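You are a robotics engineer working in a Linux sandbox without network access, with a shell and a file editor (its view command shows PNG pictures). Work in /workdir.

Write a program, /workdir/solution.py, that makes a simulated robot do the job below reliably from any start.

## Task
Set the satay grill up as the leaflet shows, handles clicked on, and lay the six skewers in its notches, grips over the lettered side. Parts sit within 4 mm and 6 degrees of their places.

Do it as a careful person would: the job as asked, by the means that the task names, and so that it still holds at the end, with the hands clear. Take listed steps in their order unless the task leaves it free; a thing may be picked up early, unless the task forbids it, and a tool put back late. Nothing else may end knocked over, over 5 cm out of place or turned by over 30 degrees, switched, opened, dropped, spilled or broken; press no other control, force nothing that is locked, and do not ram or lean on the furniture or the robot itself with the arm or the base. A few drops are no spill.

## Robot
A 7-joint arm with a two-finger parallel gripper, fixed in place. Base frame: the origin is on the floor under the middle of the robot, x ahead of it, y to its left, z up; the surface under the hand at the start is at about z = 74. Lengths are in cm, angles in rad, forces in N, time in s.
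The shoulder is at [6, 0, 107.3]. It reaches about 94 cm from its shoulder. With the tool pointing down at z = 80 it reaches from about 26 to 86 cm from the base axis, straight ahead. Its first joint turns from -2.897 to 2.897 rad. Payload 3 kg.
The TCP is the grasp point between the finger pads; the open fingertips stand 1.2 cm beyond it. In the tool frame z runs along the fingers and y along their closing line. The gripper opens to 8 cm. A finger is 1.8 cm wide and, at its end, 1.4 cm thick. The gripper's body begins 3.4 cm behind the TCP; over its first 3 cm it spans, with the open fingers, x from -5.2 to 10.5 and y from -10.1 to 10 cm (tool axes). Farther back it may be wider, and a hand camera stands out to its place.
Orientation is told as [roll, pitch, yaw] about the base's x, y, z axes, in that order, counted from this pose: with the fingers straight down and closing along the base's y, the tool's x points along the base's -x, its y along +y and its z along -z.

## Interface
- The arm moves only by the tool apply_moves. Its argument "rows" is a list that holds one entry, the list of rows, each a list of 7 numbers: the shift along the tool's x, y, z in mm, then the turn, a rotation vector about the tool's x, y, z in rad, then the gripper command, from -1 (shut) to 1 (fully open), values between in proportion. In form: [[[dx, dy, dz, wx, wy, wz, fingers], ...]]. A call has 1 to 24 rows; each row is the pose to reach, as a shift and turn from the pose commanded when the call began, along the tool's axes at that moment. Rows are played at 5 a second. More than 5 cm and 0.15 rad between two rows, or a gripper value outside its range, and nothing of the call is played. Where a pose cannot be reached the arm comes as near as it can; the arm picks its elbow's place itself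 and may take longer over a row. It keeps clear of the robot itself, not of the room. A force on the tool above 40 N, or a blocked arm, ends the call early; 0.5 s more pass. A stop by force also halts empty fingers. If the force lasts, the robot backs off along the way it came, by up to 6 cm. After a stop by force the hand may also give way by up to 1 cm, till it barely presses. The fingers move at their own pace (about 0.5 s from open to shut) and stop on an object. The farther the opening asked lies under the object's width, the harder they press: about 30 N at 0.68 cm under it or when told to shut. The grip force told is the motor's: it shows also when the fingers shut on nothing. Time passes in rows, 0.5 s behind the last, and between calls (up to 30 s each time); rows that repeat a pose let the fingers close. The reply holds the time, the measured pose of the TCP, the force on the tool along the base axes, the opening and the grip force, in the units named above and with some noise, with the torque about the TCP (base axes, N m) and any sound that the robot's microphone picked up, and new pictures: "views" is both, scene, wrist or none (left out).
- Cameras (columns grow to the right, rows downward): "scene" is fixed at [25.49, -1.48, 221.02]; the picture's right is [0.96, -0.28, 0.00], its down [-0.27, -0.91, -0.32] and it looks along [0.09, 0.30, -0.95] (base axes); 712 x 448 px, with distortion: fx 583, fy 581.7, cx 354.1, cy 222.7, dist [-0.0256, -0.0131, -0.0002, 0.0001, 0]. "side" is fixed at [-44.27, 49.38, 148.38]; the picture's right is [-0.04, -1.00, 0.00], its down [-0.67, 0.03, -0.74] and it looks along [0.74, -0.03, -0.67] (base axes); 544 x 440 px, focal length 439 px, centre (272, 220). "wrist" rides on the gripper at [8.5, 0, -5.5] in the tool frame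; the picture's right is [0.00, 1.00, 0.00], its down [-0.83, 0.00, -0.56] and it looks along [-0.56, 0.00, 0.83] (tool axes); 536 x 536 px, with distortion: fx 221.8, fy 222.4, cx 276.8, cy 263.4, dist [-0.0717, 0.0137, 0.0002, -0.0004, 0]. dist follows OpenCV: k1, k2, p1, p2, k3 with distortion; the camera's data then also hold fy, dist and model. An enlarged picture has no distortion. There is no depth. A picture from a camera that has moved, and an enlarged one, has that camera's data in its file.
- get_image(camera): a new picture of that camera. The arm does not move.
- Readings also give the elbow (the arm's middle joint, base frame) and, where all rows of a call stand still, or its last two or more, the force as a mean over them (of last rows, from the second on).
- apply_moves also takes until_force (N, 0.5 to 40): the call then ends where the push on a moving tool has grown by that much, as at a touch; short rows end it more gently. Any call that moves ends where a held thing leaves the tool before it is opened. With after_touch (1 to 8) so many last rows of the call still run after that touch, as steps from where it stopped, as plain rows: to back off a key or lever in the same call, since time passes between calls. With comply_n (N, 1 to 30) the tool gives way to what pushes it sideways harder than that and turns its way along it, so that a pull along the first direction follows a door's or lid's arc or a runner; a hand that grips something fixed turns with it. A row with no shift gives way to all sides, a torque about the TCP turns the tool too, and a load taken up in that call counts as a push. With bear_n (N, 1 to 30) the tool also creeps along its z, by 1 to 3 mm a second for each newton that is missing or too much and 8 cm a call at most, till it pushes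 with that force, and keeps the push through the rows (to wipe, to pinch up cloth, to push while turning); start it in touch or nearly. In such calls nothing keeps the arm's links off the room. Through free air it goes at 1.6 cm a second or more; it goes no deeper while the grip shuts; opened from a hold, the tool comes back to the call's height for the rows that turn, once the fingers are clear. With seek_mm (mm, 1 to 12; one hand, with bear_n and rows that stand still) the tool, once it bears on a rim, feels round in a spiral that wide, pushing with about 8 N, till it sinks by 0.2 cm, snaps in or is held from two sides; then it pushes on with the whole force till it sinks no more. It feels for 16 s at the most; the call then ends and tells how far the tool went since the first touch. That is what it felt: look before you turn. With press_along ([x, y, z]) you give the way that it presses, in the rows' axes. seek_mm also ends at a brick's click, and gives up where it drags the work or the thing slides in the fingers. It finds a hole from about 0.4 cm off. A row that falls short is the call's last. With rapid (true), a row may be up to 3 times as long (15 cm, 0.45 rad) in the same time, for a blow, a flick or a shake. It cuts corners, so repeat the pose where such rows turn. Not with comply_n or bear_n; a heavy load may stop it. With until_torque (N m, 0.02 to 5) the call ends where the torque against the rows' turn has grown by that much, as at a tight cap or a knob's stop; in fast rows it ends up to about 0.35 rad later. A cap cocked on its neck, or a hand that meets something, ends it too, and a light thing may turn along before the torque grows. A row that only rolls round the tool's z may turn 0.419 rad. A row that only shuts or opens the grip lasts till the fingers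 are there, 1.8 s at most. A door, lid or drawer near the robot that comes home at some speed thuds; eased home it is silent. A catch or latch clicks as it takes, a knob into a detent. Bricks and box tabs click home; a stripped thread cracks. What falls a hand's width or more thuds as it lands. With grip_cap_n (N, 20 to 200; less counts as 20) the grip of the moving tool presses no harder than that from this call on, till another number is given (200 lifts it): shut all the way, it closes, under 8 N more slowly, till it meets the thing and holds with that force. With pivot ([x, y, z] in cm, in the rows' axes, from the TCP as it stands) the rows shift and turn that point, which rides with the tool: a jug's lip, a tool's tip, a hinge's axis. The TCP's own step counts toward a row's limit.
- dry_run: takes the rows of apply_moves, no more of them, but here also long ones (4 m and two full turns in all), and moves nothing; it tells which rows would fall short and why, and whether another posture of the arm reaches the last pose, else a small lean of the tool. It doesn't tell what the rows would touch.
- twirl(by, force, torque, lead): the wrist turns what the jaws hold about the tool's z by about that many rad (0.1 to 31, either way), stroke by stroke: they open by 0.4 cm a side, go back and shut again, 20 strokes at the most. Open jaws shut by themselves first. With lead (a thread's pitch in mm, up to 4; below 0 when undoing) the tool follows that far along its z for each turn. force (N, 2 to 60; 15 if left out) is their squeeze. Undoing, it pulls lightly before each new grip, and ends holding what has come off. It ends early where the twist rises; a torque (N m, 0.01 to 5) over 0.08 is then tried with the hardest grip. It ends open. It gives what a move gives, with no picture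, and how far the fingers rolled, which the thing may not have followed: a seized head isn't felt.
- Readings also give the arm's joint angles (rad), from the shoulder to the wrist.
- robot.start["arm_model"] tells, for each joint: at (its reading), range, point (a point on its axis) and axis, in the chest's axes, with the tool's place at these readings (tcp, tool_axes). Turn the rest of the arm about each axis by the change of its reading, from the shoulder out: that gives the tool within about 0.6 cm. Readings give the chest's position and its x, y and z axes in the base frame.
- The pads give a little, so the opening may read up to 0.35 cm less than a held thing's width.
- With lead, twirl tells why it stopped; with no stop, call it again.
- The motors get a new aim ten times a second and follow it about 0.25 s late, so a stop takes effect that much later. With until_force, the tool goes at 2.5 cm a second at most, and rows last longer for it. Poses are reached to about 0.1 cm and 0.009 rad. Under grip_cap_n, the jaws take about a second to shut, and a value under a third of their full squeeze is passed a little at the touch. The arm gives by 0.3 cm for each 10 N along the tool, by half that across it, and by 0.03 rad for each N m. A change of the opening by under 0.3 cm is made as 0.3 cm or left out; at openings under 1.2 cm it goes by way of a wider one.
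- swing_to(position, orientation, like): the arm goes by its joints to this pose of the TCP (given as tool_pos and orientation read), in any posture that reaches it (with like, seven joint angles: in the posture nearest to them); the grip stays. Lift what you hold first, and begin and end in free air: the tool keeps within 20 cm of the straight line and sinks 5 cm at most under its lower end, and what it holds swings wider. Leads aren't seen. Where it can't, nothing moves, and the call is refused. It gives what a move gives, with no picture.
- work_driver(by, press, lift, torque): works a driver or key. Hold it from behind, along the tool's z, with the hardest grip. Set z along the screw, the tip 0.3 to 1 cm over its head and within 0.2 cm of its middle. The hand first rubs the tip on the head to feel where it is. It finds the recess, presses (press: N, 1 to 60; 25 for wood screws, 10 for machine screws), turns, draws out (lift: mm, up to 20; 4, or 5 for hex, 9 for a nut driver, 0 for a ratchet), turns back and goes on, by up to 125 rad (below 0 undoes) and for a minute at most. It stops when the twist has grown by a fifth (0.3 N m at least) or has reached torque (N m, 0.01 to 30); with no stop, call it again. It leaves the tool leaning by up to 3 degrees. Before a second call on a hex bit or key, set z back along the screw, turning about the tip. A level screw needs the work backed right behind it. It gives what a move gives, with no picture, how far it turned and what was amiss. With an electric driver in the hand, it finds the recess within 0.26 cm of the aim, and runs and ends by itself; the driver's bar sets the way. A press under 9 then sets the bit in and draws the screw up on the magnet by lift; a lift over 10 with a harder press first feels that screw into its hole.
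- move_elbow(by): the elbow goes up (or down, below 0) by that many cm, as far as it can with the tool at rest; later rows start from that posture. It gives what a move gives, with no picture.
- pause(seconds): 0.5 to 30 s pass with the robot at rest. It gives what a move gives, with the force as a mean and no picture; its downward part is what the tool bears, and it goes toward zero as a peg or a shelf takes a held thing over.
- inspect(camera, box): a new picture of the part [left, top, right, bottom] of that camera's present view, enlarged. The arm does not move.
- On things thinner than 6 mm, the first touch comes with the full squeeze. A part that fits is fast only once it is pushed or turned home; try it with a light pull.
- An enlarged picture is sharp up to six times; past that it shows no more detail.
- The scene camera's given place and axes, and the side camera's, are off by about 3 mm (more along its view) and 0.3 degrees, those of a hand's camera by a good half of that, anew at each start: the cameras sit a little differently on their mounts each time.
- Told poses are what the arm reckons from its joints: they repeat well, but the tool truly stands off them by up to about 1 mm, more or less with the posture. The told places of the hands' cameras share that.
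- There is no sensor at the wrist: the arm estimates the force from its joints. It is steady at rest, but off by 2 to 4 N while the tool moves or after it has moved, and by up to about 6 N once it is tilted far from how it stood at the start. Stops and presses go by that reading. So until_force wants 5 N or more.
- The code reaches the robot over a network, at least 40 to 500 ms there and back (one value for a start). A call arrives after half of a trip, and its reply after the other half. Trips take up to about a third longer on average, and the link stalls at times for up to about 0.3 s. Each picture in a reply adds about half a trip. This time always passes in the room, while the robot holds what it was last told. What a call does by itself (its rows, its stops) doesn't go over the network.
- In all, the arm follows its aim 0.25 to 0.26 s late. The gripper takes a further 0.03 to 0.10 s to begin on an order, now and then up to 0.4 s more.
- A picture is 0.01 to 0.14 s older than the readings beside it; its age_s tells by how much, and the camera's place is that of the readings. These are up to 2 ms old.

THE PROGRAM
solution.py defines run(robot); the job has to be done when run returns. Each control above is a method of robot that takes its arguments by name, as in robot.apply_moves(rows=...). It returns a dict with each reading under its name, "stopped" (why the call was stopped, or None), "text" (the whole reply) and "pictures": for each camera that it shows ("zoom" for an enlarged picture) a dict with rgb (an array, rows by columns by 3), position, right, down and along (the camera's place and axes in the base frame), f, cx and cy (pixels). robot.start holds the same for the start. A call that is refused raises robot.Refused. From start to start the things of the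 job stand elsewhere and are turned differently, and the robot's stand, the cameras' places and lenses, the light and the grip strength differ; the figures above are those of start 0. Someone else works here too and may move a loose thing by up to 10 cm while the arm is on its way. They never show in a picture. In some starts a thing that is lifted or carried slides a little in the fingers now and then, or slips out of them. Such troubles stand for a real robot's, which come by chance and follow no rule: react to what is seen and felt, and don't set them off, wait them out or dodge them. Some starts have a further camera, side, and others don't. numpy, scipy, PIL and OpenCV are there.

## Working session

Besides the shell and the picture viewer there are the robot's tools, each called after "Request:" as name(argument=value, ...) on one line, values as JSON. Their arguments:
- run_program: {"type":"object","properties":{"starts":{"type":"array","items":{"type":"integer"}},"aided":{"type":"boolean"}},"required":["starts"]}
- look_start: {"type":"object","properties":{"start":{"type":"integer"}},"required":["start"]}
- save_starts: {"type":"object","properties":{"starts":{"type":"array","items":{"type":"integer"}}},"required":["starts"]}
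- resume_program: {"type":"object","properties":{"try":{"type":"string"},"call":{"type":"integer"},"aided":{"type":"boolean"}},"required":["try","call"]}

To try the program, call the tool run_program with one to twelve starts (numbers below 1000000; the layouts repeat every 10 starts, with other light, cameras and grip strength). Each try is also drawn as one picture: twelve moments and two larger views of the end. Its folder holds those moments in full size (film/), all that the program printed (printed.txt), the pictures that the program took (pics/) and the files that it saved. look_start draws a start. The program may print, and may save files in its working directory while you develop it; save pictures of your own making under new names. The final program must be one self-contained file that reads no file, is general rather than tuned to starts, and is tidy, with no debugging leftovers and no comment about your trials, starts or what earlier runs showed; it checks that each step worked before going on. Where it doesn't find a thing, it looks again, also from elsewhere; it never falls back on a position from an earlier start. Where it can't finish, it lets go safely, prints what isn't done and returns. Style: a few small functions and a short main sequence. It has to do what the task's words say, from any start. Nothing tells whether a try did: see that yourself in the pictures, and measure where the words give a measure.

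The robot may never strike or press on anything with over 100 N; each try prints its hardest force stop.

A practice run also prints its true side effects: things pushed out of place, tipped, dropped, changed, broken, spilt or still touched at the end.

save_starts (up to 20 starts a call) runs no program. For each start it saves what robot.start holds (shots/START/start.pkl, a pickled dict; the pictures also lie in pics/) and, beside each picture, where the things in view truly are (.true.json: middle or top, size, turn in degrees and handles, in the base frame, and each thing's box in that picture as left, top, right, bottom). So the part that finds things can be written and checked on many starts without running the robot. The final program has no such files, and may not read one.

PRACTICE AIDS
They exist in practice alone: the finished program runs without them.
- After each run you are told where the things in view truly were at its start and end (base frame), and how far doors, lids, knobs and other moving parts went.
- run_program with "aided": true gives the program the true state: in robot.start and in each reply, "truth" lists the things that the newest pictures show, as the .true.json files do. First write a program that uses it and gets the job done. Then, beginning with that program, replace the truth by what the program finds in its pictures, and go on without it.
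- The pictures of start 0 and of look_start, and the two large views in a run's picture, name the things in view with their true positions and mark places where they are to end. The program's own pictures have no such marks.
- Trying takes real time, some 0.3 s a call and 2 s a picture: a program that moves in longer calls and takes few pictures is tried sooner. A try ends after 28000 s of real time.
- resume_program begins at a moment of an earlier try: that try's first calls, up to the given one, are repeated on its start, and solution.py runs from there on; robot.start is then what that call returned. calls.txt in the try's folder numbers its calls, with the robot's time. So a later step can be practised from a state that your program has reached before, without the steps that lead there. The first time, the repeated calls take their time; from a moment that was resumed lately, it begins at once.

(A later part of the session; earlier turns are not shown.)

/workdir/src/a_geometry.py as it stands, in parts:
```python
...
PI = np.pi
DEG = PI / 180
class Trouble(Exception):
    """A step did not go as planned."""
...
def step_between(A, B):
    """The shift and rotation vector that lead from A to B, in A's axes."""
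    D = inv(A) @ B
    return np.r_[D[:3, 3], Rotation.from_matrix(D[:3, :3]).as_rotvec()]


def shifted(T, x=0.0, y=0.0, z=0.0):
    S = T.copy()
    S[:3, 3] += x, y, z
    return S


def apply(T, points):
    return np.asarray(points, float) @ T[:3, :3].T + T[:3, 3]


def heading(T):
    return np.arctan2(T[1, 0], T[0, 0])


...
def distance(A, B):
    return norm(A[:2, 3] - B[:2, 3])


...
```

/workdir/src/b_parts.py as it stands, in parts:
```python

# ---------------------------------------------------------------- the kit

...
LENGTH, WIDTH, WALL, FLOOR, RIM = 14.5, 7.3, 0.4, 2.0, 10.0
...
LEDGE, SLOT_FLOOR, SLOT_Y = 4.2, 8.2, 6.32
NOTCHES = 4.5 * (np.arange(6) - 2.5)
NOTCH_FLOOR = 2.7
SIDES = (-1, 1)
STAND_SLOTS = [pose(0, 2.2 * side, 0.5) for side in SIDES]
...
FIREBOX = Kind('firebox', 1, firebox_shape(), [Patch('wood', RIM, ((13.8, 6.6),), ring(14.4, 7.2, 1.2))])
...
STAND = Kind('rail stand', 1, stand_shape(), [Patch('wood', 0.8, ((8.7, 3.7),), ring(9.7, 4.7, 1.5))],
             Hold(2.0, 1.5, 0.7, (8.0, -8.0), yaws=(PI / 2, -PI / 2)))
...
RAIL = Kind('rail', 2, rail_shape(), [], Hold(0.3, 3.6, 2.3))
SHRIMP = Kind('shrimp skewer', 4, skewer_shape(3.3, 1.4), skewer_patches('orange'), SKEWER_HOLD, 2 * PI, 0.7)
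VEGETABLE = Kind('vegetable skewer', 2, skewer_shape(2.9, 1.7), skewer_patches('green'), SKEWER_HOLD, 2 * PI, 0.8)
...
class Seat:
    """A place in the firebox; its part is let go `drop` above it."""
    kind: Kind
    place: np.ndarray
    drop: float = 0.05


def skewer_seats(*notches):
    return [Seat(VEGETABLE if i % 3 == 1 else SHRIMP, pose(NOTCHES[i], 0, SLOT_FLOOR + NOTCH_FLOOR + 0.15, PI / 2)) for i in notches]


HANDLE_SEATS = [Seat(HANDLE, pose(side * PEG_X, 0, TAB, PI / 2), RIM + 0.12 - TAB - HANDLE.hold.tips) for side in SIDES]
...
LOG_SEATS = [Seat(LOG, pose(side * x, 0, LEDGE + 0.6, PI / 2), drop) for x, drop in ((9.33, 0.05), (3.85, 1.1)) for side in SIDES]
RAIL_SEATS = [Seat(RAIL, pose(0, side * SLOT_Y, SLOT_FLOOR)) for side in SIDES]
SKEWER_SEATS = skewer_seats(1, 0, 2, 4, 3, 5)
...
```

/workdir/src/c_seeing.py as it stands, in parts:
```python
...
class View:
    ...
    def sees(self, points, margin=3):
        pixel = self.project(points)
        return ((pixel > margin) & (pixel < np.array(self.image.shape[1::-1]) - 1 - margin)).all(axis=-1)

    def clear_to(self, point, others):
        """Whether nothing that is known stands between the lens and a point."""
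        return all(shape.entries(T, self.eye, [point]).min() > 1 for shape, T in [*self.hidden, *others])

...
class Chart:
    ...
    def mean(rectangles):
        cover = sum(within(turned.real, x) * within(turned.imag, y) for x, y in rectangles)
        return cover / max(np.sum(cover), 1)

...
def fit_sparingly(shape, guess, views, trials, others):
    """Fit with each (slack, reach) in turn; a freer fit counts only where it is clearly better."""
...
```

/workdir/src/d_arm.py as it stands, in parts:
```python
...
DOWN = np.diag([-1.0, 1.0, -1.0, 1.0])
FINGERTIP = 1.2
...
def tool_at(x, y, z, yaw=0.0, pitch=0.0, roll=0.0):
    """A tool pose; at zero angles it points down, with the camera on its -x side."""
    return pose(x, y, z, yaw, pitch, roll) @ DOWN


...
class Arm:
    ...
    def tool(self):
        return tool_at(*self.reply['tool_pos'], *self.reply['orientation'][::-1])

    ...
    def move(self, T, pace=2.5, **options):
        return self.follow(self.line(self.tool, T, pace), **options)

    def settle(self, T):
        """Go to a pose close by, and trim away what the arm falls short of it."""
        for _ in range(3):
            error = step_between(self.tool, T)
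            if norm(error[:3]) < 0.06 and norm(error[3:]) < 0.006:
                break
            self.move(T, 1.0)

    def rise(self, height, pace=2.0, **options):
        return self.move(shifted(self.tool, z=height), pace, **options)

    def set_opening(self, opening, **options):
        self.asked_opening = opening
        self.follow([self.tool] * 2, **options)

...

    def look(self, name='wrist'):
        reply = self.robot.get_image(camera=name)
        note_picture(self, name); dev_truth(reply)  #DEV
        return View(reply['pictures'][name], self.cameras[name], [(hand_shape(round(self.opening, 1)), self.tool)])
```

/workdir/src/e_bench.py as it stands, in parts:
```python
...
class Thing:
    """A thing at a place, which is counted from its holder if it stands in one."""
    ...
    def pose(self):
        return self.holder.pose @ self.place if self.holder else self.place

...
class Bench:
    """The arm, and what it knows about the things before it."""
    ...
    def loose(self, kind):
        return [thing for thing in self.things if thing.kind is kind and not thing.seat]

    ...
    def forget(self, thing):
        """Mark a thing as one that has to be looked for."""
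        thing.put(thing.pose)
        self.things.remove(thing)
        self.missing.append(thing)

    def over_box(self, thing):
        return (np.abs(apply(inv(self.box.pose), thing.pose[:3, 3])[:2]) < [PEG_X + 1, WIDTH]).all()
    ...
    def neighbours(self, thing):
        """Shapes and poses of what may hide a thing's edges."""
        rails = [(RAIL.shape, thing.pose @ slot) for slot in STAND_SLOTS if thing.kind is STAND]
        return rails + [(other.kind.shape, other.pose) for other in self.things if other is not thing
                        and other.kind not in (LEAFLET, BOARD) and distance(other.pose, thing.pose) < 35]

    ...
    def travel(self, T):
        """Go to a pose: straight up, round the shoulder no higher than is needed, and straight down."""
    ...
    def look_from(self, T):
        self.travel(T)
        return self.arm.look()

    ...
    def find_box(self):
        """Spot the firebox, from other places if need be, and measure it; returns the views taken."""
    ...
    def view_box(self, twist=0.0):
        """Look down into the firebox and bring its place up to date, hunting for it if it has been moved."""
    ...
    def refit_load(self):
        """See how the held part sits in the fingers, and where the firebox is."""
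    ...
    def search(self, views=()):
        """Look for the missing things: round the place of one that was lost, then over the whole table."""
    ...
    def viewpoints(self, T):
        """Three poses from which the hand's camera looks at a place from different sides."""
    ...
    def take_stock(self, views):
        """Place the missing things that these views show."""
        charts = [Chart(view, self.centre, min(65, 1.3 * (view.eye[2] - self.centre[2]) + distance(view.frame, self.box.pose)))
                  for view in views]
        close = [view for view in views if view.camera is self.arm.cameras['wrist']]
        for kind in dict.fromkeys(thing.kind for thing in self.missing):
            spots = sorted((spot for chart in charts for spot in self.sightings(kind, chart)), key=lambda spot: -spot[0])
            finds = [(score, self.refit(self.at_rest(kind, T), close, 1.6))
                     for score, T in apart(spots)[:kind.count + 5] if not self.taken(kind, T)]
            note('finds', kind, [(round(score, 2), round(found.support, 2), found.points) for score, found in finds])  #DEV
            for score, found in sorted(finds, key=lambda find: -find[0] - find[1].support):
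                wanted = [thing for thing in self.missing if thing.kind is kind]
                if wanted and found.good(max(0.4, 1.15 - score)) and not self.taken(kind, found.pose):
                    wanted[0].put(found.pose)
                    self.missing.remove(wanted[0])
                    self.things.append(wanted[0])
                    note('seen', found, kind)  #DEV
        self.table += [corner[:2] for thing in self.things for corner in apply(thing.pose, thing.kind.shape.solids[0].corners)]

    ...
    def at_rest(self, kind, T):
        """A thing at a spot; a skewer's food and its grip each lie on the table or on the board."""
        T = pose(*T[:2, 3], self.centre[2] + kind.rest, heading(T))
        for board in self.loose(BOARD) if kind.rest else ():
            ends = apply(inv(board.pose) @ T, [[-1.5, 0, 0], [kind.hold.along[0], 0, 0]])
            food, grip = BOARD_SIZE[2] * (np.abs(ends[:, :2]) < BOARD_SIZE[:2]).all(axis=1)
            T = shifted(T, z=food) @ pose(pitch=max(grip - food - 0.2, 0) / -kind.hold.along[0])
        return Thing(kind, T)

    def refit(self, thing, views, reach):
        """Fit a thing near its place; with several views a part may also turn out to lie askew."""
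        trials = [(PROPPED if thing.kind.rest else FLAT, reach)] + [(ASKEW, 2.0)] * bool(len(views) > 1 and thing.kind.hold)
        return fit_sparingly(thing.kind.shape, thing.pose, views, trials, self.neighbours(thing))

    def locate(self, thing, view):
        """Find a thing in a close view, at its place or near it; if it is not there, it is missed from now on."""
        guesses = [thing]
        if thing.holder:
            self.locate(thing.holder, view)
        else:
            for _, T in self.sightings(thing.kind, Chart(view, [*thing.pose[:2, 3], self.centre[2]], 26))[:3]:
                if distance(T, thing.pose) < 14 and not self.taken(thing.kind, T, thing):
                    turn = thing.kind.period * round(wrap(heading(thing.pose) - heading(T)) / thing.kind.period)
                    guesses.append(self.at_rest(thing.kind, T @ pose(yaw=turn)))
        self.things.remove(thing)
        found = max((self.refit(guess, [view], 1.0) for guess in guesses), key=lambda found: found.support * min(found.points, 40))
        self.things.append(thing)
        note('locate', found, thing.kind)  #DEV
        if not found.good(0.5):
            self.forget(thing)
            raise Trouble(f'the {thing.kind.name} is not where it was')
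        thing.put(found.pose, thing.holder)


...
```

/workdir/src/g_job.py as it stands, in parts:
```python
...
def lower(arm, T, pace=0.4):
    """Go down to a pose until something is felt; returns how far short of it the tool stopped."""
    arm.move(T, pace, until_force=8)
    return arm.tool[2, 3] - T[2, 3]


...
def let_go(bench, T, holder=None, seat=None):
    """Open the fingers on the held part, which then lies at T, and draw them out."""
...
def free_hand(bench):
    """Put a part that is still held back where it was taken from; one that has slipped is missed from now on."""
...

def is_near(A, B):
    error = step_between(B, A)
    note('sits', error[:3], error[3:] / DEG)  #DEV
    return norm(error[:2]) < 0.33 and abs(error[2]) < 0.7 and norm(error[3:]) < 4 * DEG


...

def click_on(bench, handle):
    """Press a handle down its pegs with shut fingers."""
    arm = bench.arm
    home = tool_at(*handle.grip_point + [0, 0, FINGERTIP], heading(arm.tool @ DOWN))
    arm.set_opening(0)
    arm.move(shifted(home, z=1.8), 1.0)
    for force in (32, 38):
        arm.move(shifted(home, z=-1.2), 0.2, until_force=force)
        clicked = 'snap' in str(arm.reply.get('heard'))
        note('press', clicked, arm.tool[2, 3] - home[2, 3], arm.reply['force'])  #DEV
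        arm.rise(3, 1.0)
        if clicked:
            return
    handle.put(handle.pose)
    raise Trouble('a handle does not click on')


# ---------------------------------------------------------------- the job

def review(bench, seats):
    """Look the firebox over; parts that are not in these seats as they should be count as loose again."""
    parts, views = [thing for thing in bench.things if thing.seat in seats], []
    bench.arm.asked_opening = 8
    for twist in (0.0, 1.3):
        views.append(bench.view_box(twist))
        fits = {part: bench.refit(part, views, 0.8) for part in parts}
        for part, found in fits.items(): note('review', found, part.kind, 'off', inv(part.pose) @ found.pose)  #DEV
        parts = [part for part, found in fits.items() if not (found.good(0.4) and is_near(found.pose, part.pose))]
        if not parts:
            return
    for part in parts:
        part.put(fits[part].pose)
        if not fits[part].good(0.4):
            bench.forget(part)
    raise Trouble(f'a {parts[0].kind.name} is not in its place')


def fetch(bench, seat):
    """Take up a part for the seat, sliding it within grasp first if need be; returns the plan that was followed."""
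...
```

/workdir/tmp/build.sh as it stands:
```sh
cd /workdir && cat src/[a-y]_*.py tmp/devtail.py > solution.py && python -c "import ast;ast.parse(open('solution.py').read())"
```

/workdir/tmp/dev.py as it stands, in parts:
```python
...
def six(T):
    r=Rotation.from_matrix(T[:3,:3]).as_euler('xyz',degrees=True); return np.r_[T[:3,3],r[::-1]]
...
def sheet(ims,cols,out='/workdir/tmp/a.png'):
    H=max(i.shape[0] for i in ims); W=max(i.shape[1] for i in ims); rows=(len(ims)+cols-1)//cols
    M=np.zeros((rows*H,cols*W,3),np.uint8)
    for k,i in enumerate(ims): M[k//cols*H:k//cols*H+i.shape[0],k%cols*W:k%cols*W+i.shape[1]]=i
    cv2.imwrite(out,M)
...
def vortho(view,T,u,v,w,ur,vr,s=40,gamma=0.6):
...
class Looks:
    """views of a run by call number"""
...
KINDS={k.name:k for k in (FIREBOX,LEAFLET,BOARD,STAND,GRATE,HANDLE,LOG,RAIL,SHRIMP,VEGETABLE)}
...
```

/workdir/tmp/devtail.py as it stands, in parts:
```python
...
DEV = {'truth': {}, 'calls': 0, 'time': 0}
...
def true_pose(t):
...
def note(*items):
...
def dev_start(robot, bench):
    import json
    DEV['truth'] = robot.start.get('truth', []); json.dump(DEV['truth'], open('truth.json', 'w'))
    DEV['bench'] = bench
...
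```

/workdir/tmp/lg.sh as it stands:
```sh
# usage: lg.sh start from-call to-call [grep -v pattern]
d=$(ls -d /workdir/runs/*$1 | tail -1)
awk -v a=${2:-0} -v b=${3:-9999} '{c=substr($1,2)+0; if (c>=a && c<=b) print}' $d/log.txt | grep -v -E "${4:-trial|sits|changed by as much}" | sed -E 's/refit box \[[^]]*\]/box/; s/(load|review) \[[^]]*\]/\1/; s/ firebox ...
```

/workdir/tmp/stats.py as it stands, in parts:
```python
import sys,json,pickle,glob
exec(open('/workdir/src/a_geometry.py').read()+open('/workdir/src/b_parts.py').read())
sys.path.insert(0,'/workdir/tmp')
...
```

View /workdir/tmp/a.png

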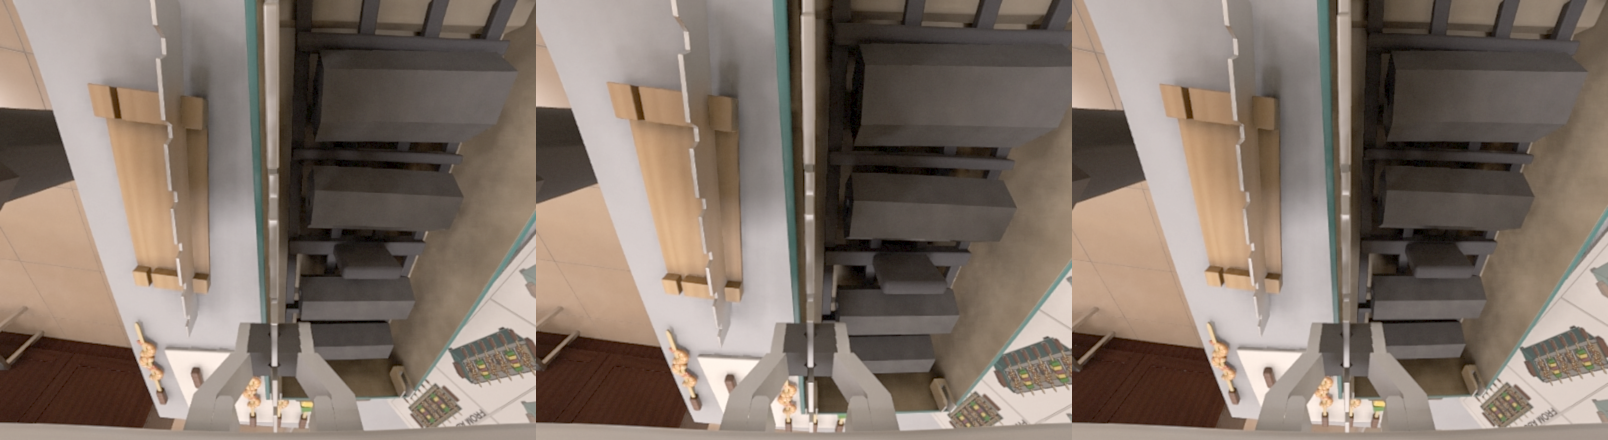

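```bash
cd /workdir; python - <<'E'
exec(open('/workdir/tmp/dev.py').read())
ims=[]
for name in ('024_start47','024_start44','024_start53'):
    L=Looks(name); best=[]
    for r in L.rows:
        if not r[6] or r[1]!='wrist' or r[0]>215 or len(r[6]['things'])<10: continue
        B=np.array(r[6]['things'][0][1]); eye=apply(np.array(r[3]),[8.5,0,-5.5]); e=apply(inv(B),eye)
        for sx in SIDES:
            for sy in SIDES:
                p=np.array([sx*13.4,sy*6.32,10.2]); d=e-p
                if abs(d[1])<5 and d[0]*sx<3: best.append((norm(d),r[0],sx,sy,B))
    n=0
    for d,c,sx,sy,B in sorted(best,key=lambda b:b[0]):
        v=L[c]; p=apply(B,[sx*13.4,sy*6.32,10.2])
        if not v.sees(p[None],30)[0] or not v.clear_to(p,[]): continue
        im=vortho(v,B@pose(yaw=0 if sx>0 else PI),0,1,[0,0,10.2],(11,15.5),sorted((sx*sy*4.5,sx*sy*8)),s=80,gamma=0.5); ims.append(im); print(name,c,round(d,1),apply(inv(B),v.eye)); n+=1
        if n==2: break
sheet(ims,3)
E
```

```text
024_start47 65 7.4 [16.09 -8.56 17.07]
024_start47 40 7.6 [-16.42  -8.58  17.18]
024_start44 45 7.5 [-16.12  -8.25  16.74]
024_start44 41 9.3 [-16.03  -8.25  18.74]
024_start53 67 7.5 [16.34 -8.44 16.79]
024_start53 45 7.6 [-16.2   -8.25  16.87]
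```

View /workdir/tmp/a.png

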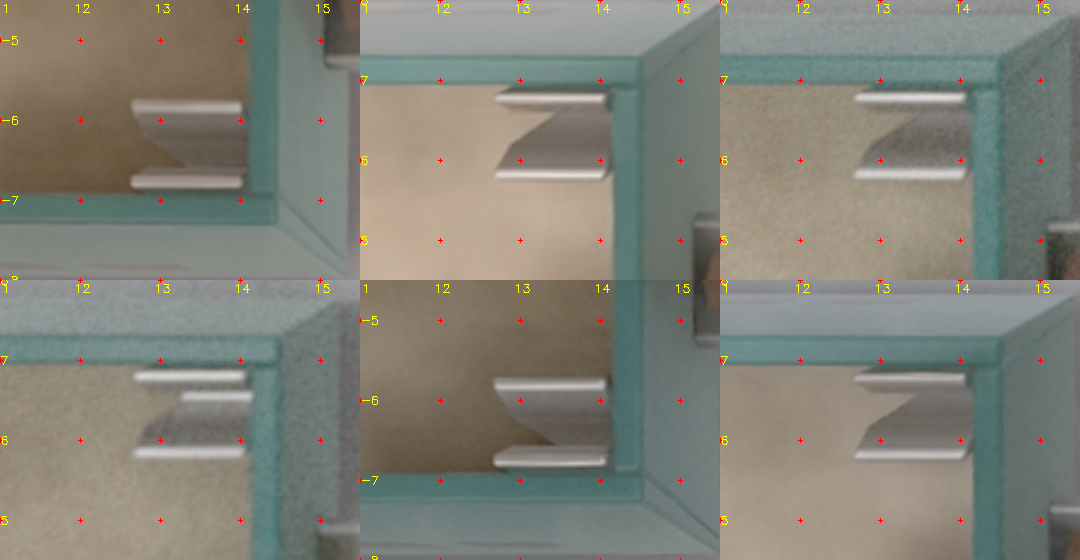

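```bash
cd /workdir; cat > tmp/chain.py <<'E'
# error chain per placing: usage chain.py kind runs...
exec(open('/workdir/tmp/dev.py').read())
rows=[]
for d in sorted(sum((glob.glob(f'/workdir/runs/{p}*') for p in sys.argv[2:]),[])):
    R=[json.loads(l) for l in open(d+'/looks.txt')]; TR=dict(json.loads(l) for l in open(d+'/truths.txt'))
    for i,r in enumerate(R[:-1]):
        st=r[6]
        if not st or st['held'] is None or R[i+1][6]['held'] is not None: continue
        n=st['things'][st['held']][0]
        if sys.argv[1] not in n: continue
        nx=R[i+1][6]; 
        if st['held']>=len(nx['things']) or nx['things'][st['held']][2]!=0 or nx['things'][st['held']][0]!=n: continue
        kind=KINDS[n]; B=np.array(st['things'][0][1]); G=B@np.array(nx['things'][st['held']][1]); tool=np.array(r[3]); W=tool@inv(np.array(st['grip']))
        def tp(c,k,near):
            tt=[T for t in TR.get(c,[]) for kk,T in [true_pose(t)] if kk is k]
            if not tt: return None
            T=min(tt,key=lambda T:distance(T,near))
            return T
        j=i
        while R[j][6]['held'] is not None: j-=1
        first=R[j+1]; g0=np.array(first[6]['grip']); W0=np.array(first[3])@inv(g0)
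        P=R[j][6]['things'][st['held']]; P=np.array(P[1]) if P[2] is None else np.array(R[j][6]['things'][P[2]][1])@np.array(P[1])
        def rel(A,T): return np.full(2,np.nan) if T is None or distance(A,T)>2 else (inv(A)@T)[:2,3]
        Bt=tp(r[0],FIREBOX,B)
        eb=np.full(2,np.nan) if Bt is None else G[:3,:3].T[:2]@(Bt[:3,3]-B[:3,3])
        row=np.r_[rel(P,tp(R[j][0],kind,P)),rel(W0,tp(first[0],kind,W0)),rel(W,tp(r[0],kind,W)),(inv(G)@W)[:2,3],rel(G,tp(R[i+1][0],kind,G)),eb]
        rows.append(row)
        if np.nanmax(np.abs(row[8:10]-row[10:12]),initial=0)>float(os.environ.get('TH',0.22)): print(d[-7:],r[0],n[:4],'grip',six(np.array(st['grip'])@DOWN)[[0,2,3,4]],row.round(2))
rows=np.array(rows); print('truth-est: table xy | hand first xy | hand last xy | est-goal xy | final-goal xy | box xy'); print(len(rows),np.nanmean(rows,0)); print('  ',np.nanstd(rows,0))
E
python tmp/chain.py skewer 024; TH=0.15 python tmp/chain.py handle 024;  python tmp/chain.py log 024; python tmp/chain.py rail 024;
```

```text
start40 357 shri grip [-12.7    0.67   0.16  -0.22] [-0.    0.06 -0.23 -0.01 -0.3  -0.02  0.01 -0.04 -0.3   0.08  0.01  0.06]
start41 335 vege grip [ -10.23    0.22 -179.65    3.19] [ 0.23  0.08  0.28  0.04  0.43  0.02 -0.    0.04  0.43  0.02 -0.05  0.01]
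start41 358 vege grip [-10.98   0.72   0.33   0.09] [-0.    0.    0.07 -0.05  0.08  0.04 -0.01  0.02  0.14 -0.05 -0.1   0.02]
start41 384 shri grip [-12.56   0.65  -0.06   0.13] [-0.04  0.05  0.06  0.05  0.19  0.07  0.03  0.05  0.22  0.12 -0.04  0.08]
start45 344 shri grip [-10.97   0.7   -0.11   0.13] [-0.   -0.04 -0.07 -0.04  0.07 -0.07  0.02  0.01  0.09 -0.06 -0.16 -0.06]
start46 329 shri grip [-10.87   0.79   0.51   0.23] [-0.05 -0.05  0.25  0.06  0.33  0.08 -0.02 -0.06  0.39  0.08 -0.06  0.04]
start46 429 vege grip [ -10.91    0.81 -179.81   15.05] [ 0.11  0.02  0.18  0.02  0.31 -0.03  0.08  0.02  0.4  -0.    0.04 -0.07]
truth-est: table xy | hand first xy | hand last xy | est-goal xy | final-goal xy | box xy
61 [-0.   -0.01  0.    0.01 -0.01  0.01  0.   -0.01 -0.01 -0.   -0.08 -0.01]
   [0.07 0.05 0.1  0.05 0.13 0.05 0.03 0.04 0.13 0.07 0.05 0.05]
start47 65 hand grip [-0.01  2.44 -0.03 -0.11] [-0.15  0.   -0.05 -0.11 -0.05 -0.03  0.    0.01 -0.04 -0.02  0.15 -0.03]
start48 41 hand grip [ 0.06  2.39 -0.16  0.04] [-0.03  0.01 -0.07 -0.01 -0.01 -0.07  0.    0.04  0.1  -0.12 -0.13 -0.06]
truth-est: table xy | hand first xy | hand last xy | est-goal xy | final-goal xy | box xy
23 [-0.05  0.02 -0.07 -0.01 -0.06  0.   -0.   -0.    0.03 -0.   -0.   -0.01]
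   [0.08 0.05 0.05 0.05 0.05 0.07 0.04 0.04 0.04 0.08 0.05 0.07]
start41 155 log grip [ 0.    2.39 -0.19 -0.25] [-0.01 -0.06 -0.12 -0.   -0.08  0.06  0.07 -0.04 -0.01 -0.12 -0.08  0.11]
start43 144 log grip [ 0.03  2.32 -0.02 -0.1 ] [ 0.03  0.02  0.05  0.11  0.09  0.12 -0.01 -0.03 -0.02 -0.11 -0.01  0.17]
start53 194 log grip [3.38 2.29 0.42 0.06] [-0.08  0.09 -0.15  0.   -0.07  0.   -0.05 -0.03 -0.02 -0.22 -0.02  0.03]
truth-est: table xy | hand first xy | hand last xy | est-goal xy | final-goal xy | box xy
44 [-0.02 -0.01 -0.04 -0.   -0.04 -0.    0.    0.01 -0.04  0.   -0.02 -0.01]
   [0.05 0.06 0.07 0.06 0.05 0.06 0.04 0.05 0.07 0.11 0.04 0.06]
truth-est: table xy | hand first xy | hand last xy | est-goal xy | final-goal xy | box xy
22 [ 0.01 -0.    0.02 -0.01  0.01  0.01  0.01  0.    0.01  0.01  0.02 -0.01]
   [0.03 0.06 0.1  0.04 0.09 0.07 0.05 0.03 0.09 0.07 0.05 0.07]
```

```bash
cd /workdir; cat > tmp/rev.py <<'E'
import re,glob,sys,numpy as np
np.set_printoptions(precision=2,suppress=True,linewidth=150)
R={}
for f in sorted(sum((glob.glob(f'/workdir/runs/{p}*/log.txt') for p in sys.argv[1:]),[])):
    for l in open(f):
        m=re.search(r'refit box .*s=([\d.]+) n=(\d+) err=\[([^\]]*)\]',l)
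        if m: box=np.array(m.group(3).split(),float); bs=(float(m.group(1)),int(m.group(2)))
        m=re.search(r'review \[.*s=([\d.]+) n=(\d+) err=\[([^\]]*)\].* (\w+) off \[([^\]]*)\]',l)
        if m: R.setdefault(m.group(4),[]).append(np.r_[np.array(m.group(3).split(),float)[:2],np.array(m.group(5).split(),float)[[0,1,3]],np.abs(box[:2]),float(m.group(1))])
for k,v in R.items():
    v=np.array(v); print(k,len(v),'err xy, off xy yaw, |box err|, s'); print('  mean',v.mean(0),'\n  std ',v.std(0),'\n  max ',np.abs(v).max(0),'min s',v[:,-1].min())
E
python tmp/rev.py 024; W=140 sh tmp/lg.sh 024_start46 322 336; W=140 sh tmp/lg.sh 024_start41 325 343;
```

```text
grate 11 err xy, off xy yaw, |box err|, s
  mean [-0.03 -0.04 -0.02 -0.02 -0.09  0.04  0.03  0.77] 
  std  [0.07 0.08 0.05 0.04 0.22 0.05 0.04 0.06] 
  max  [0.1  0.2  0.09 0.09 0.45 0.1  0.1  0.87] min s 0.64
log 111 err xy, off xy yaw, |box err|, s
  mean [-0.01 -0.   -0.03  0.    0.11  0.03  0.05  0.87] 
  std  [0.12 0.06 0.12 0.06 0.53 0.04 0.05 0.09] 
  max  [1.   0.1  1.13 0.28 2.47 0.1  0.1  0.98] min s 0.53
rail 36 err xy, off xy yaw, |box err|, s
  mean [-0.    0.13  0.   -0.11  0.08  0.02  0.06  0.81] 
  std  [0.06 0.22 0.08 0.17 0.22 0.04 0.05 0.12] 
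  max  [0.2  0.4  0.16 0.4  0.87 0.1  0.1  0.98] min s 0.54
skewer 217 err xy, off xy yaw, |box err|, s
  mean [-0.05 -0.01  0.03 -0.01 -0.15  0.03  0.04  0.94] 
  std  [0.07 0.06 0.13 0.05 0.28 0.04 0.05 0.04] 
  max  [0.2  0.2  0.44 0.15 0.58 0.1  0.1  0.98] min s 0.71
[323] load s=0.56 n=46 err=[-0.3 -0.1 0. -0.2] tilt=3 shrimp skewer moved [-0.06 -0.03 -0.01 -0.3 -0.12 0.]
[323] box s=0.78 n=99 err=[0. 0.1 0. 0.]
[325] load s=0.64 n=46 err=[-0.3 -0.1 0.1 -0.3] tilt=2 shrimp skewer moved [-0.06 -0.03 0. -0.21 -0.11 -0.01]
[325] box s=0.79 n=95 err=[0. 0.1 0. 0.]
[329] load s=0.64 n=46 err=[-0.3 -0.1 0. -0.4] tilt=3 shrimp skewer moved [0.02 0.01 0. -0.13 0.05 -0.01]
[329] box s=0.83 n=67 err=[0. 0.1 0. 0.]
[329] lowered 0.073
[334] box s=1.00 n=117 err=[0. 0. 0.1 0.]
[334] review s=0.96 n=80 err=[-0.1 -0.1 0.1 0.2] vegetable skewer off [-0.02 0.04 0.02 0.14 -0.17 0.]
[334] review s=0.92 n=86 err=[-0.1 0. 0.1 0.4] shrimp skewer off [0.36 0.03 0.03 0.34 0.04 0.]
[336] box s=0.78 n=109 err=[0. 0. 0.1 -0.1]
[336] review s=0.94 n=168 err=[-0.1 0. 0.2 0.3] shrimp skewer off [0.29 0.01 0.08 0.42 0.03 0.]
[336] PLAN shrimp skewer [55.04 10.12 75.27 136.6 0.28 -0.01] grip [-11. 0. 0.65 0. 0. 0.] 3.000 None
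[328] pinch vegetable skewer -0.032 1.330 9.900
[331] load s=0.70 n=40 err=[-0.3 0. 0.6 -0.1] tilt=6 vegetable skewer moved [0. 0. -0.14 0. 3.24 0.01]
[331] box s=0.95 n=40 err=[0. 0. 0.1 -0.5]
[333] load s=0.62 n=39 err=[-0.5 0. 0.7 -0.5] tilt=3 vegetable skewer moved [0. -0.04 0. -0.34 -0.04 0.]
[333] box s=0.90 n=39 err=[0. 0. 0.1 -0.5]
[335] load s=0.53 n=38 err=[-0.4 -0.1 0.2 -0.7] tilt=1 vegetable skewer moved [0. -0.05 0. -0.15 -0.04 0.]
[335] box s=0.77 n=32 err=[0. 0. 0.1 -0.4]
[335] lowered 0.074
[341] box s=0.99 n=132 err=[0. 0. 0.1 -0.5]
[341] review s=0.93 n=87 err=[0. 0. 0.2 0.1] vegetable skewer off [0.44 0.02 0.03 -0.36 -0.08 0.01]
[343] box s=0.54 n=158 err=[0.1 0. 0.1 -0.6]
[343] review s=0.92 n=175 err=[-0.1 0.1 0.1 0.1] vegetable skewer off [0.41 0.15 -0.05 -0.25 0.08 0.]
[343] TROUBLE a vegetable skewer is not in its place
[343] PLAN vegetable skewer [51.29 38.61 85.06 42.13 0.09 0.] grip [-11. 0. 0.65 0. 0. 0.] 3.000 None
```

```bash
cd /workdir; sed -n 83,90p runs/024_start48/calls.txt; cat > solution.py <<'E'
import numpy as np
def hs(r):
    return [(np.round(t['centre'],2).tolist(), round(t['yaw'],1), t['tilt']) for t in r.get('truth',[]) if 'handle' in t['name'] or 'firebox' in t['name']]
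def run(robot):
    r=robot.start; print(r['tool_pos'], r['force'], r['stopped'], hs(robot.get_image(camera='wrist')))
    r=robot.apply_moves(rows=[[[0,0,0,0,0,0,-1]]*3], bear_n=30, seek_mm=6)
    print(r['text'], hs(robot.get_image(camera='wrist')))
    r=robot.apply_moves(rows=[[[0,0,-30,0,0,0,-1]]])
E
```

```text
83 164.2 s apply_moves
84 165.5 s apply_moves
85 166.8 s apply_moves
86 168.2 s apply_moves
87 171.1 s apply_moves
88 172.6 s apply_moves
89 178.2 s apply_moves
90 179.7 s apply_moves
```

Request:
resume_program(try="024_start48", call=87, aided=true)

```text
start 48: the program ran to its end; ended at 178 s after 4 calls; force stops 0; side effects: none; picture: runs/025_start48/film.png
truly, at the start (base frame, cm): grill firebox middle [60.0, 15.6, 79.1], turned -94.0 degrees; fire grate middle [58.0, 41.7, 76.2], turned 0.0 degrees; charcoal log middle [49.2, 54.1, 75.7], turned 0.0 degrees; charcoal log middle [55.0, 53.1, 75.7], turned -2.0 degrees; charcoal log middle [62.1, 55.5, 75.7], turned -3.0 degrees; charcoal log middle [73.2, 54.8, 75.7], turned -147.0 degrees; notched rail middle [41.4, 18.1, 76.3], turned -98.0 degrees; notched rail middle [45.8, 17.5, 76.3], turned -98.0 degrees; shrimp skewer middle [40.8, -17.7, 75.5], turned -1.0 degrees; vegetable skewer middle [61.2, -17.9, 75.6], turned -1.0 degrees; shrimp skewer middle [45.9, -17.7, 75.5], turned -1.0 degrees; shrimp skewer middle [51.0, -17.8, 75.5], turned -1.0 degrees; vegetable skewer middle [83.1, -12.5, 74.8], turned 163.0 degrees; shrimp skewer middle [56.1, -17.8, 75.5], turned -1.0 degrees; grill handle middle [57.9, 66.7, 75.2], turned 100.0 degrees; grill handle middle [40.5, 49.2, 75.2], turned 1.0 degrees
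truly, at the end (base frame, cm): grill firebox middle [60.0, 15.6, 79.1], turned -94.0 degrees; fire grate middle [58.0, 41.7, 76.2], turned 0.0 degrees; charcoal log middle [49.2, 54.1, 75.7], turned 0.0 degrees; charcoal log middle [55.0, 53.1, 75.7], turned -2.0 degrees; charcoal log middle [62.1, 55.5, 75.7], turned -3.0 degrees; charcoal log middle [73.2, 54.8, 75.7], turned -147.0 degrees; notched rail middle [41.4, 18.1, 76.3], turned -98.0 degrees; notched rail middle [45.8, 17.5, 76.3], turned -98.0 degrees; shrimp skewer middle [40.8, -17.7, 75.5], turned -1.0 degrees; vegetable skewer middle [61.2, -17.9, 75.6], turned -1.0 degrees; shrimp skewer middle [45.9, -17.7, 75.5], turned -1.0 degrees; shrimp skewer middle [51.0, -17.8, 75.5], turned -1.0 degrees; vegetable skewer middle [83.1, -12.5, 74.8], turned 163.0 degrees; shrimp skewer middle [56.1, -17.8, 75.5], turned -1.0 degrees; grill handle middle [58.9, -0.7, 81.7], turned 86.0 degrees; grill handle middle [61.2, 31.8, 81.7], turned -94.0 degrees
[58.92, -0.66, 85.44] [-1.3, -1.3, 3.4] stopped in row 11: the force on the tool changed by as much as was asked; the commanded pose now lies on the row's line, as far along as the tool got [([60.0, 15.6, 79.1], -94.0, 0), ([58.6, -0.7, 83.0], 86.0, 0), ([61.2, 31.8, 81.7], -94.0, 0)]
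time: 176.2
tool_pos: [59.09, -0.83, 84.17]
orientation: [0.0, 0.002, -0.066]
force: [-1.3, -0.8, -1.1]
mean force: [-2.33, -0.76, 7.72]
wrist_torque: [-0.05, -0.09, 0.05]
opening: 0.0
finger_force: 18.5
joint angles: [0.312, 0.36, -0.311, 2.285, 0.215, 0.525, -0.101]
elbow: [24.39, 3.3, 134.1]
joints allow a turn about the tool's z of: [2.793, -4.363]
the tool went since the first touch: [0.18, -0.15, -1.26]
chest position: [-0.02, -0.01, 107.3]
chest axes: [[1.0, 0.0, 0.0002], [0.0, 1.0, 0.0001], [-0.0002, -0.0001, 1.0]]
heard: snap
stopped in row 3: it sank and bears again, or is held from two sides; the commanded pose is now the measured one [([60.0, 15.6, 79.1], -94.0, 0), ([58.9, -0.7, 81.7], 86.0, 0), ([61.2, 31.8, 81.7], -94.0, 0)]
```

```bash
cd /workdir; cat > tmp/ed.py <<'E'
def sub(f,a,b,n=1):
    s=open('/workdir/src/'+f).read(); assert s.count(a)>=1,(f,a); open('/workdir/src/'+f,'w').write(s.replace(a,b) if n==0 else s.replace(a,b,n))
def between(f,a,b,new):
    s=open('/workdir/src/'+f).read(); i=s.index(a); j=s.index(b,i+1) if b else len(s); open('/workdir/src/'+f,'w').write(s[:i]+new+s[j:])
E
python - <<'E'
exec(open('/workdir/tmp/ed.py').read())
sub('b_parts.py','''    """A place in the firebox; its part is let go `drop` above it."""
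    kind: Kind
    place: np.ndarray
    drop: float = 0.05
''','''    """A place in the firebox; its part goes in by the poses in `way`, is let go `drop` above it and may look `play` off."""
    kind: Kind
    place: np.ndarray
    drop: float = 0.05
    play: float = 0.3
    way: tuple = ()
''')
sub('b_parts.py',"""    return [Seat(VEGETABLE if i % 3 == 1 else SHRIMP, pose(NOTCHES[i], 0, SLOT_FLOOR + NOTCH_FLOOR + 0.15, PI / 2)) for i in notches]""",
"""    return [Seat(VEGETABLE if i % 3 == 1 else SHRIMP, pose(NOTCHES[i], 0, SLOT_FLOOR + NOTCH_FLOOR + 0.15, PI / 2), play=0.25)
            for i in notches]""")
sub('b_parts.py',"RAIL_SEATS = [Seat(RAIL, pose(0, side * SLOT_Y, SLOT_FLOOR)) for side in SIDES]",
"""END_FIRST = (*(pose(x, 0, z, pitch=3.5 * DEG) for x, z in ((-0.45, 3.4), (-0.45, 1.85), (0.25, 1.85))), pose(0.15, 0, 1.2))
RAIL_SEATS = [Seat(RAIL, pose(0, side * SLOT_Y, SLOT_FLOOR), play=0.6, way=END_FIRST) for side in SIDES]""")
sub('e_bench.py',"for slot in STAND_SLOTS if thing.kind is STAND]","for slot in STAND_SLOTS if thing.kind is STAND and thing not in self.things]")
sub('e_bench.py',"""        self.things.remove(thing)
        found = max((self.refit(guess, [view], 1.0) for guess in guesses), key=lambda found: found.support * min(found.points, 40))
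        self.things.append(thing)
""","""        found = max((self.refit(thing, [view], 1.0, T) for T in guesses), key=lambda found: found.support * min(found.points, 40))
""")
sub('e_bench.py',"guesses = [thing]\n","guesses = [thing.pose]\n")
sub('e_bench.py',"""        return Thing(kind, T)

    def refit(self, thing, views, reach):
        \"\"\"Fit a thing near its place; with""","""        return T

    def refit(self, thing, views, reach, guess=None):
        \"\"\"Fit a thing near its place or a guess; with""")
sub('e_bench.py',"fit_sparingly(thing.kind.shape, thing.pose, views, trials,","fit_sparingly(thing.kind.shape, thing.pose if guess is None else guess, views, trials,")
sub('e_bench.py',"self.refit(self.at_rest(kind, T), close, 1.6)","self.refit(Thing(kind, self.at_rest(kind, T)), close, 1.6)")
sub('e_bench.py',"""        guesses = [thing.pose]
        if thing.holder:
            self.locate(thing.holder, view)
        else:
""","""        if thing.holder:
            self.locate(thing.holder, view)
        guesses = [thing.pose]
        if not thing.holder:
""")
between('g_job.py','def is_near','def click_on','''def is_near(A, B, play):
    error = step_between(B, A)
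    note('sits', error[:3], error[3:] / DEG)  #DEV
    return norm(error[:2]) < play and abs(error[2]) < 0.7 and norm(error[3:]) < 4 * DEG


def lay(bench, seat, goal):
    """Lower the held part into its seat, and let go once it is seen to be there."""
    arm, thing = bench.arm, bench.held

    def at(offset):
        return bench.box.pose @ goal @ offset @ bench.grip

    entry = max(RIM + 0.8 - goal[2, 3], 1.5)
    bench.travel(at(pose(z=entry + 1.5)))
    if not bench.refit_load():
        bench.view_box()
        bench.travel(at(pose(z=entry + 1.5)))
    for nudge in ((0, 0), (0, 0.12), (0, -0.12)):
        arm.move(at(pose(z=entry)))
        bench.refit_load()
        for offset in seat.way or [pose(z=entry)]:
            arm.settle(at(pose(*nudge) @ offset))
        short = lower(arm, at(pose(*nudge, seat.drop)))
        bench.refit_load()
        note('lowered', short)  #DEV
        if short < 0.7 and is_near(thing.pose, bench.box.pose @ goal @ pose(z=seat.drop), 0.35):
            return let_go(bench, bench.box.pose @ goal, bench.box, seat)
        arm.rise(entry - seat.drop - short, 1.0)
    raise Trouble(f'the {thing.kind.name} does not go into its place')


''')
between('g_job.py','def click_on','# ------','''def click_on(bench, handle):
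    """Press a handle down its pegs with shut fingers, feeling round for them if it sits on top."""
    arm = bench.arm
    home = tool_at(*handle.grip_point + [0, 0, FINGERTIP], heading(arm.tool @ DOWN))
    arm.set_opening(0)
    for force, spiral in ((32, 6), (38, 10)):
        arm.move(shifted(home, z=1.8), 1.0)
        arm.move(shifted(home, z=-1.2), 0.2, until_force=force)
        if not arm.heard('snap') and arm.reply['stopped']:
            arm.follow([arm.tool] * 3, bear_n=30, seek_mm=spiral)
        clicked = arm.heard('snap')
        note('press', clicked, arm.tool[2, 3] - home[2, 3], arm.reply['force'])  #DEV
        arm.rise(3, 1.0)
        if clicked:
            return
    bench.forget(handle)
    raise Trouble('a handle does not click on')


''')
sub('g_job.py',"is_near(found.pose, part.pose)","is_near(found.pose, part.pose, part.seat.play)")
sub('d_arm.py',"    def look(self, name='wrist'):","""    def heard(self, sound):
        return sound in str(self.reply.get('heard'))

    def look(self, name='wrist'):""")
E
cat >> tmp/devtail.py <<'E'
def dev_drops(plan):
    """plan: {kind name: list of row numbers after the pick at which the fingers open}"""
    follow = Arm.follow; count = {'rows': 0, 'held': None}
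    def dropping(arm, path, **options):
        b = DEV.get('bench'); held = b and b.held
        if held is not count['held']: count.update(rows=0, held=held)
        rows = plan.get(held.kind.name.split()[-1]) if held else None
        if rows and not options and arm.reply['finger_force'] > 2.5:
            k = rows[0] - count['rows']; count['rows'] += len(path)
            if k < len(path):
                rows.pop(0); k = max(k, 0); tool = arm.tool; path = path[:k + 3][:24]
                grip = lambda i: (arm.asked_opening if i < k else min(arm.opening + 1.0, 8)) / 4 - 1
                arm.reply = arm.robot.apply_moves(rows=[[[*(step_between(tool, T) * [10, 10, 10, 1, 1, 1]).tolist(), grip(i)] for i, T in enumerate(path)]])
                DEV['calls'] += 1; note('FORCED DROP', held.kind, path[k])
                follow(arm, [arm.tool] * 2); return False
        return follow(arm, path, **options)
    Arm.follow = dropping
def dev_dice(robot):
    return np.random.default_rng(int(robot.start['pictures']['wrist']['rgb'].sum()))
E
cat > tmp/x_drop.py <<'E'
def run(robot):
    bench = Bench(robot); dev_start(robot, bench); dice = dev_dice(robot)
    dev_drops({'rail': [int(dice.choice([1, 1, 2, 2, 3, 5]))], 'handle': [int(dice.choice([1, 2, 2, 3, 7]))] * 2})
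    bench.search(bench.find_box())
    stand = bench.loose(STAND)[0]
    bench.things += [Thing(RAIL, slot, stand) for slot in STAND_SLOTS]
    for seat in (HANDLE_SEATS[0], HANDLE_SEATS[0], RAIL_SEATS[0]):
        try:
            plan = fetch(bench, seat); lay(bench, seat, plan.goal)
        except Trouble as t:
            note('TROUBLE', t); thing = bench.held; free_hand(bench); bench.arm.asked_opening = 8
            if thing: [bench.look_from(T) for T in bench.viewpoints(thing.pose)]
    print([(t['name'][-6:], t['centre'][2], t['tilt']) for t in robot.get_image(camera='scene')['truth'] if 'handle' in t['name'] or 'rail' in t['name']])
E
sh tmp/build.sh; cat tmp/x_drop.py >> solution.py
```

```text
(no output)
```

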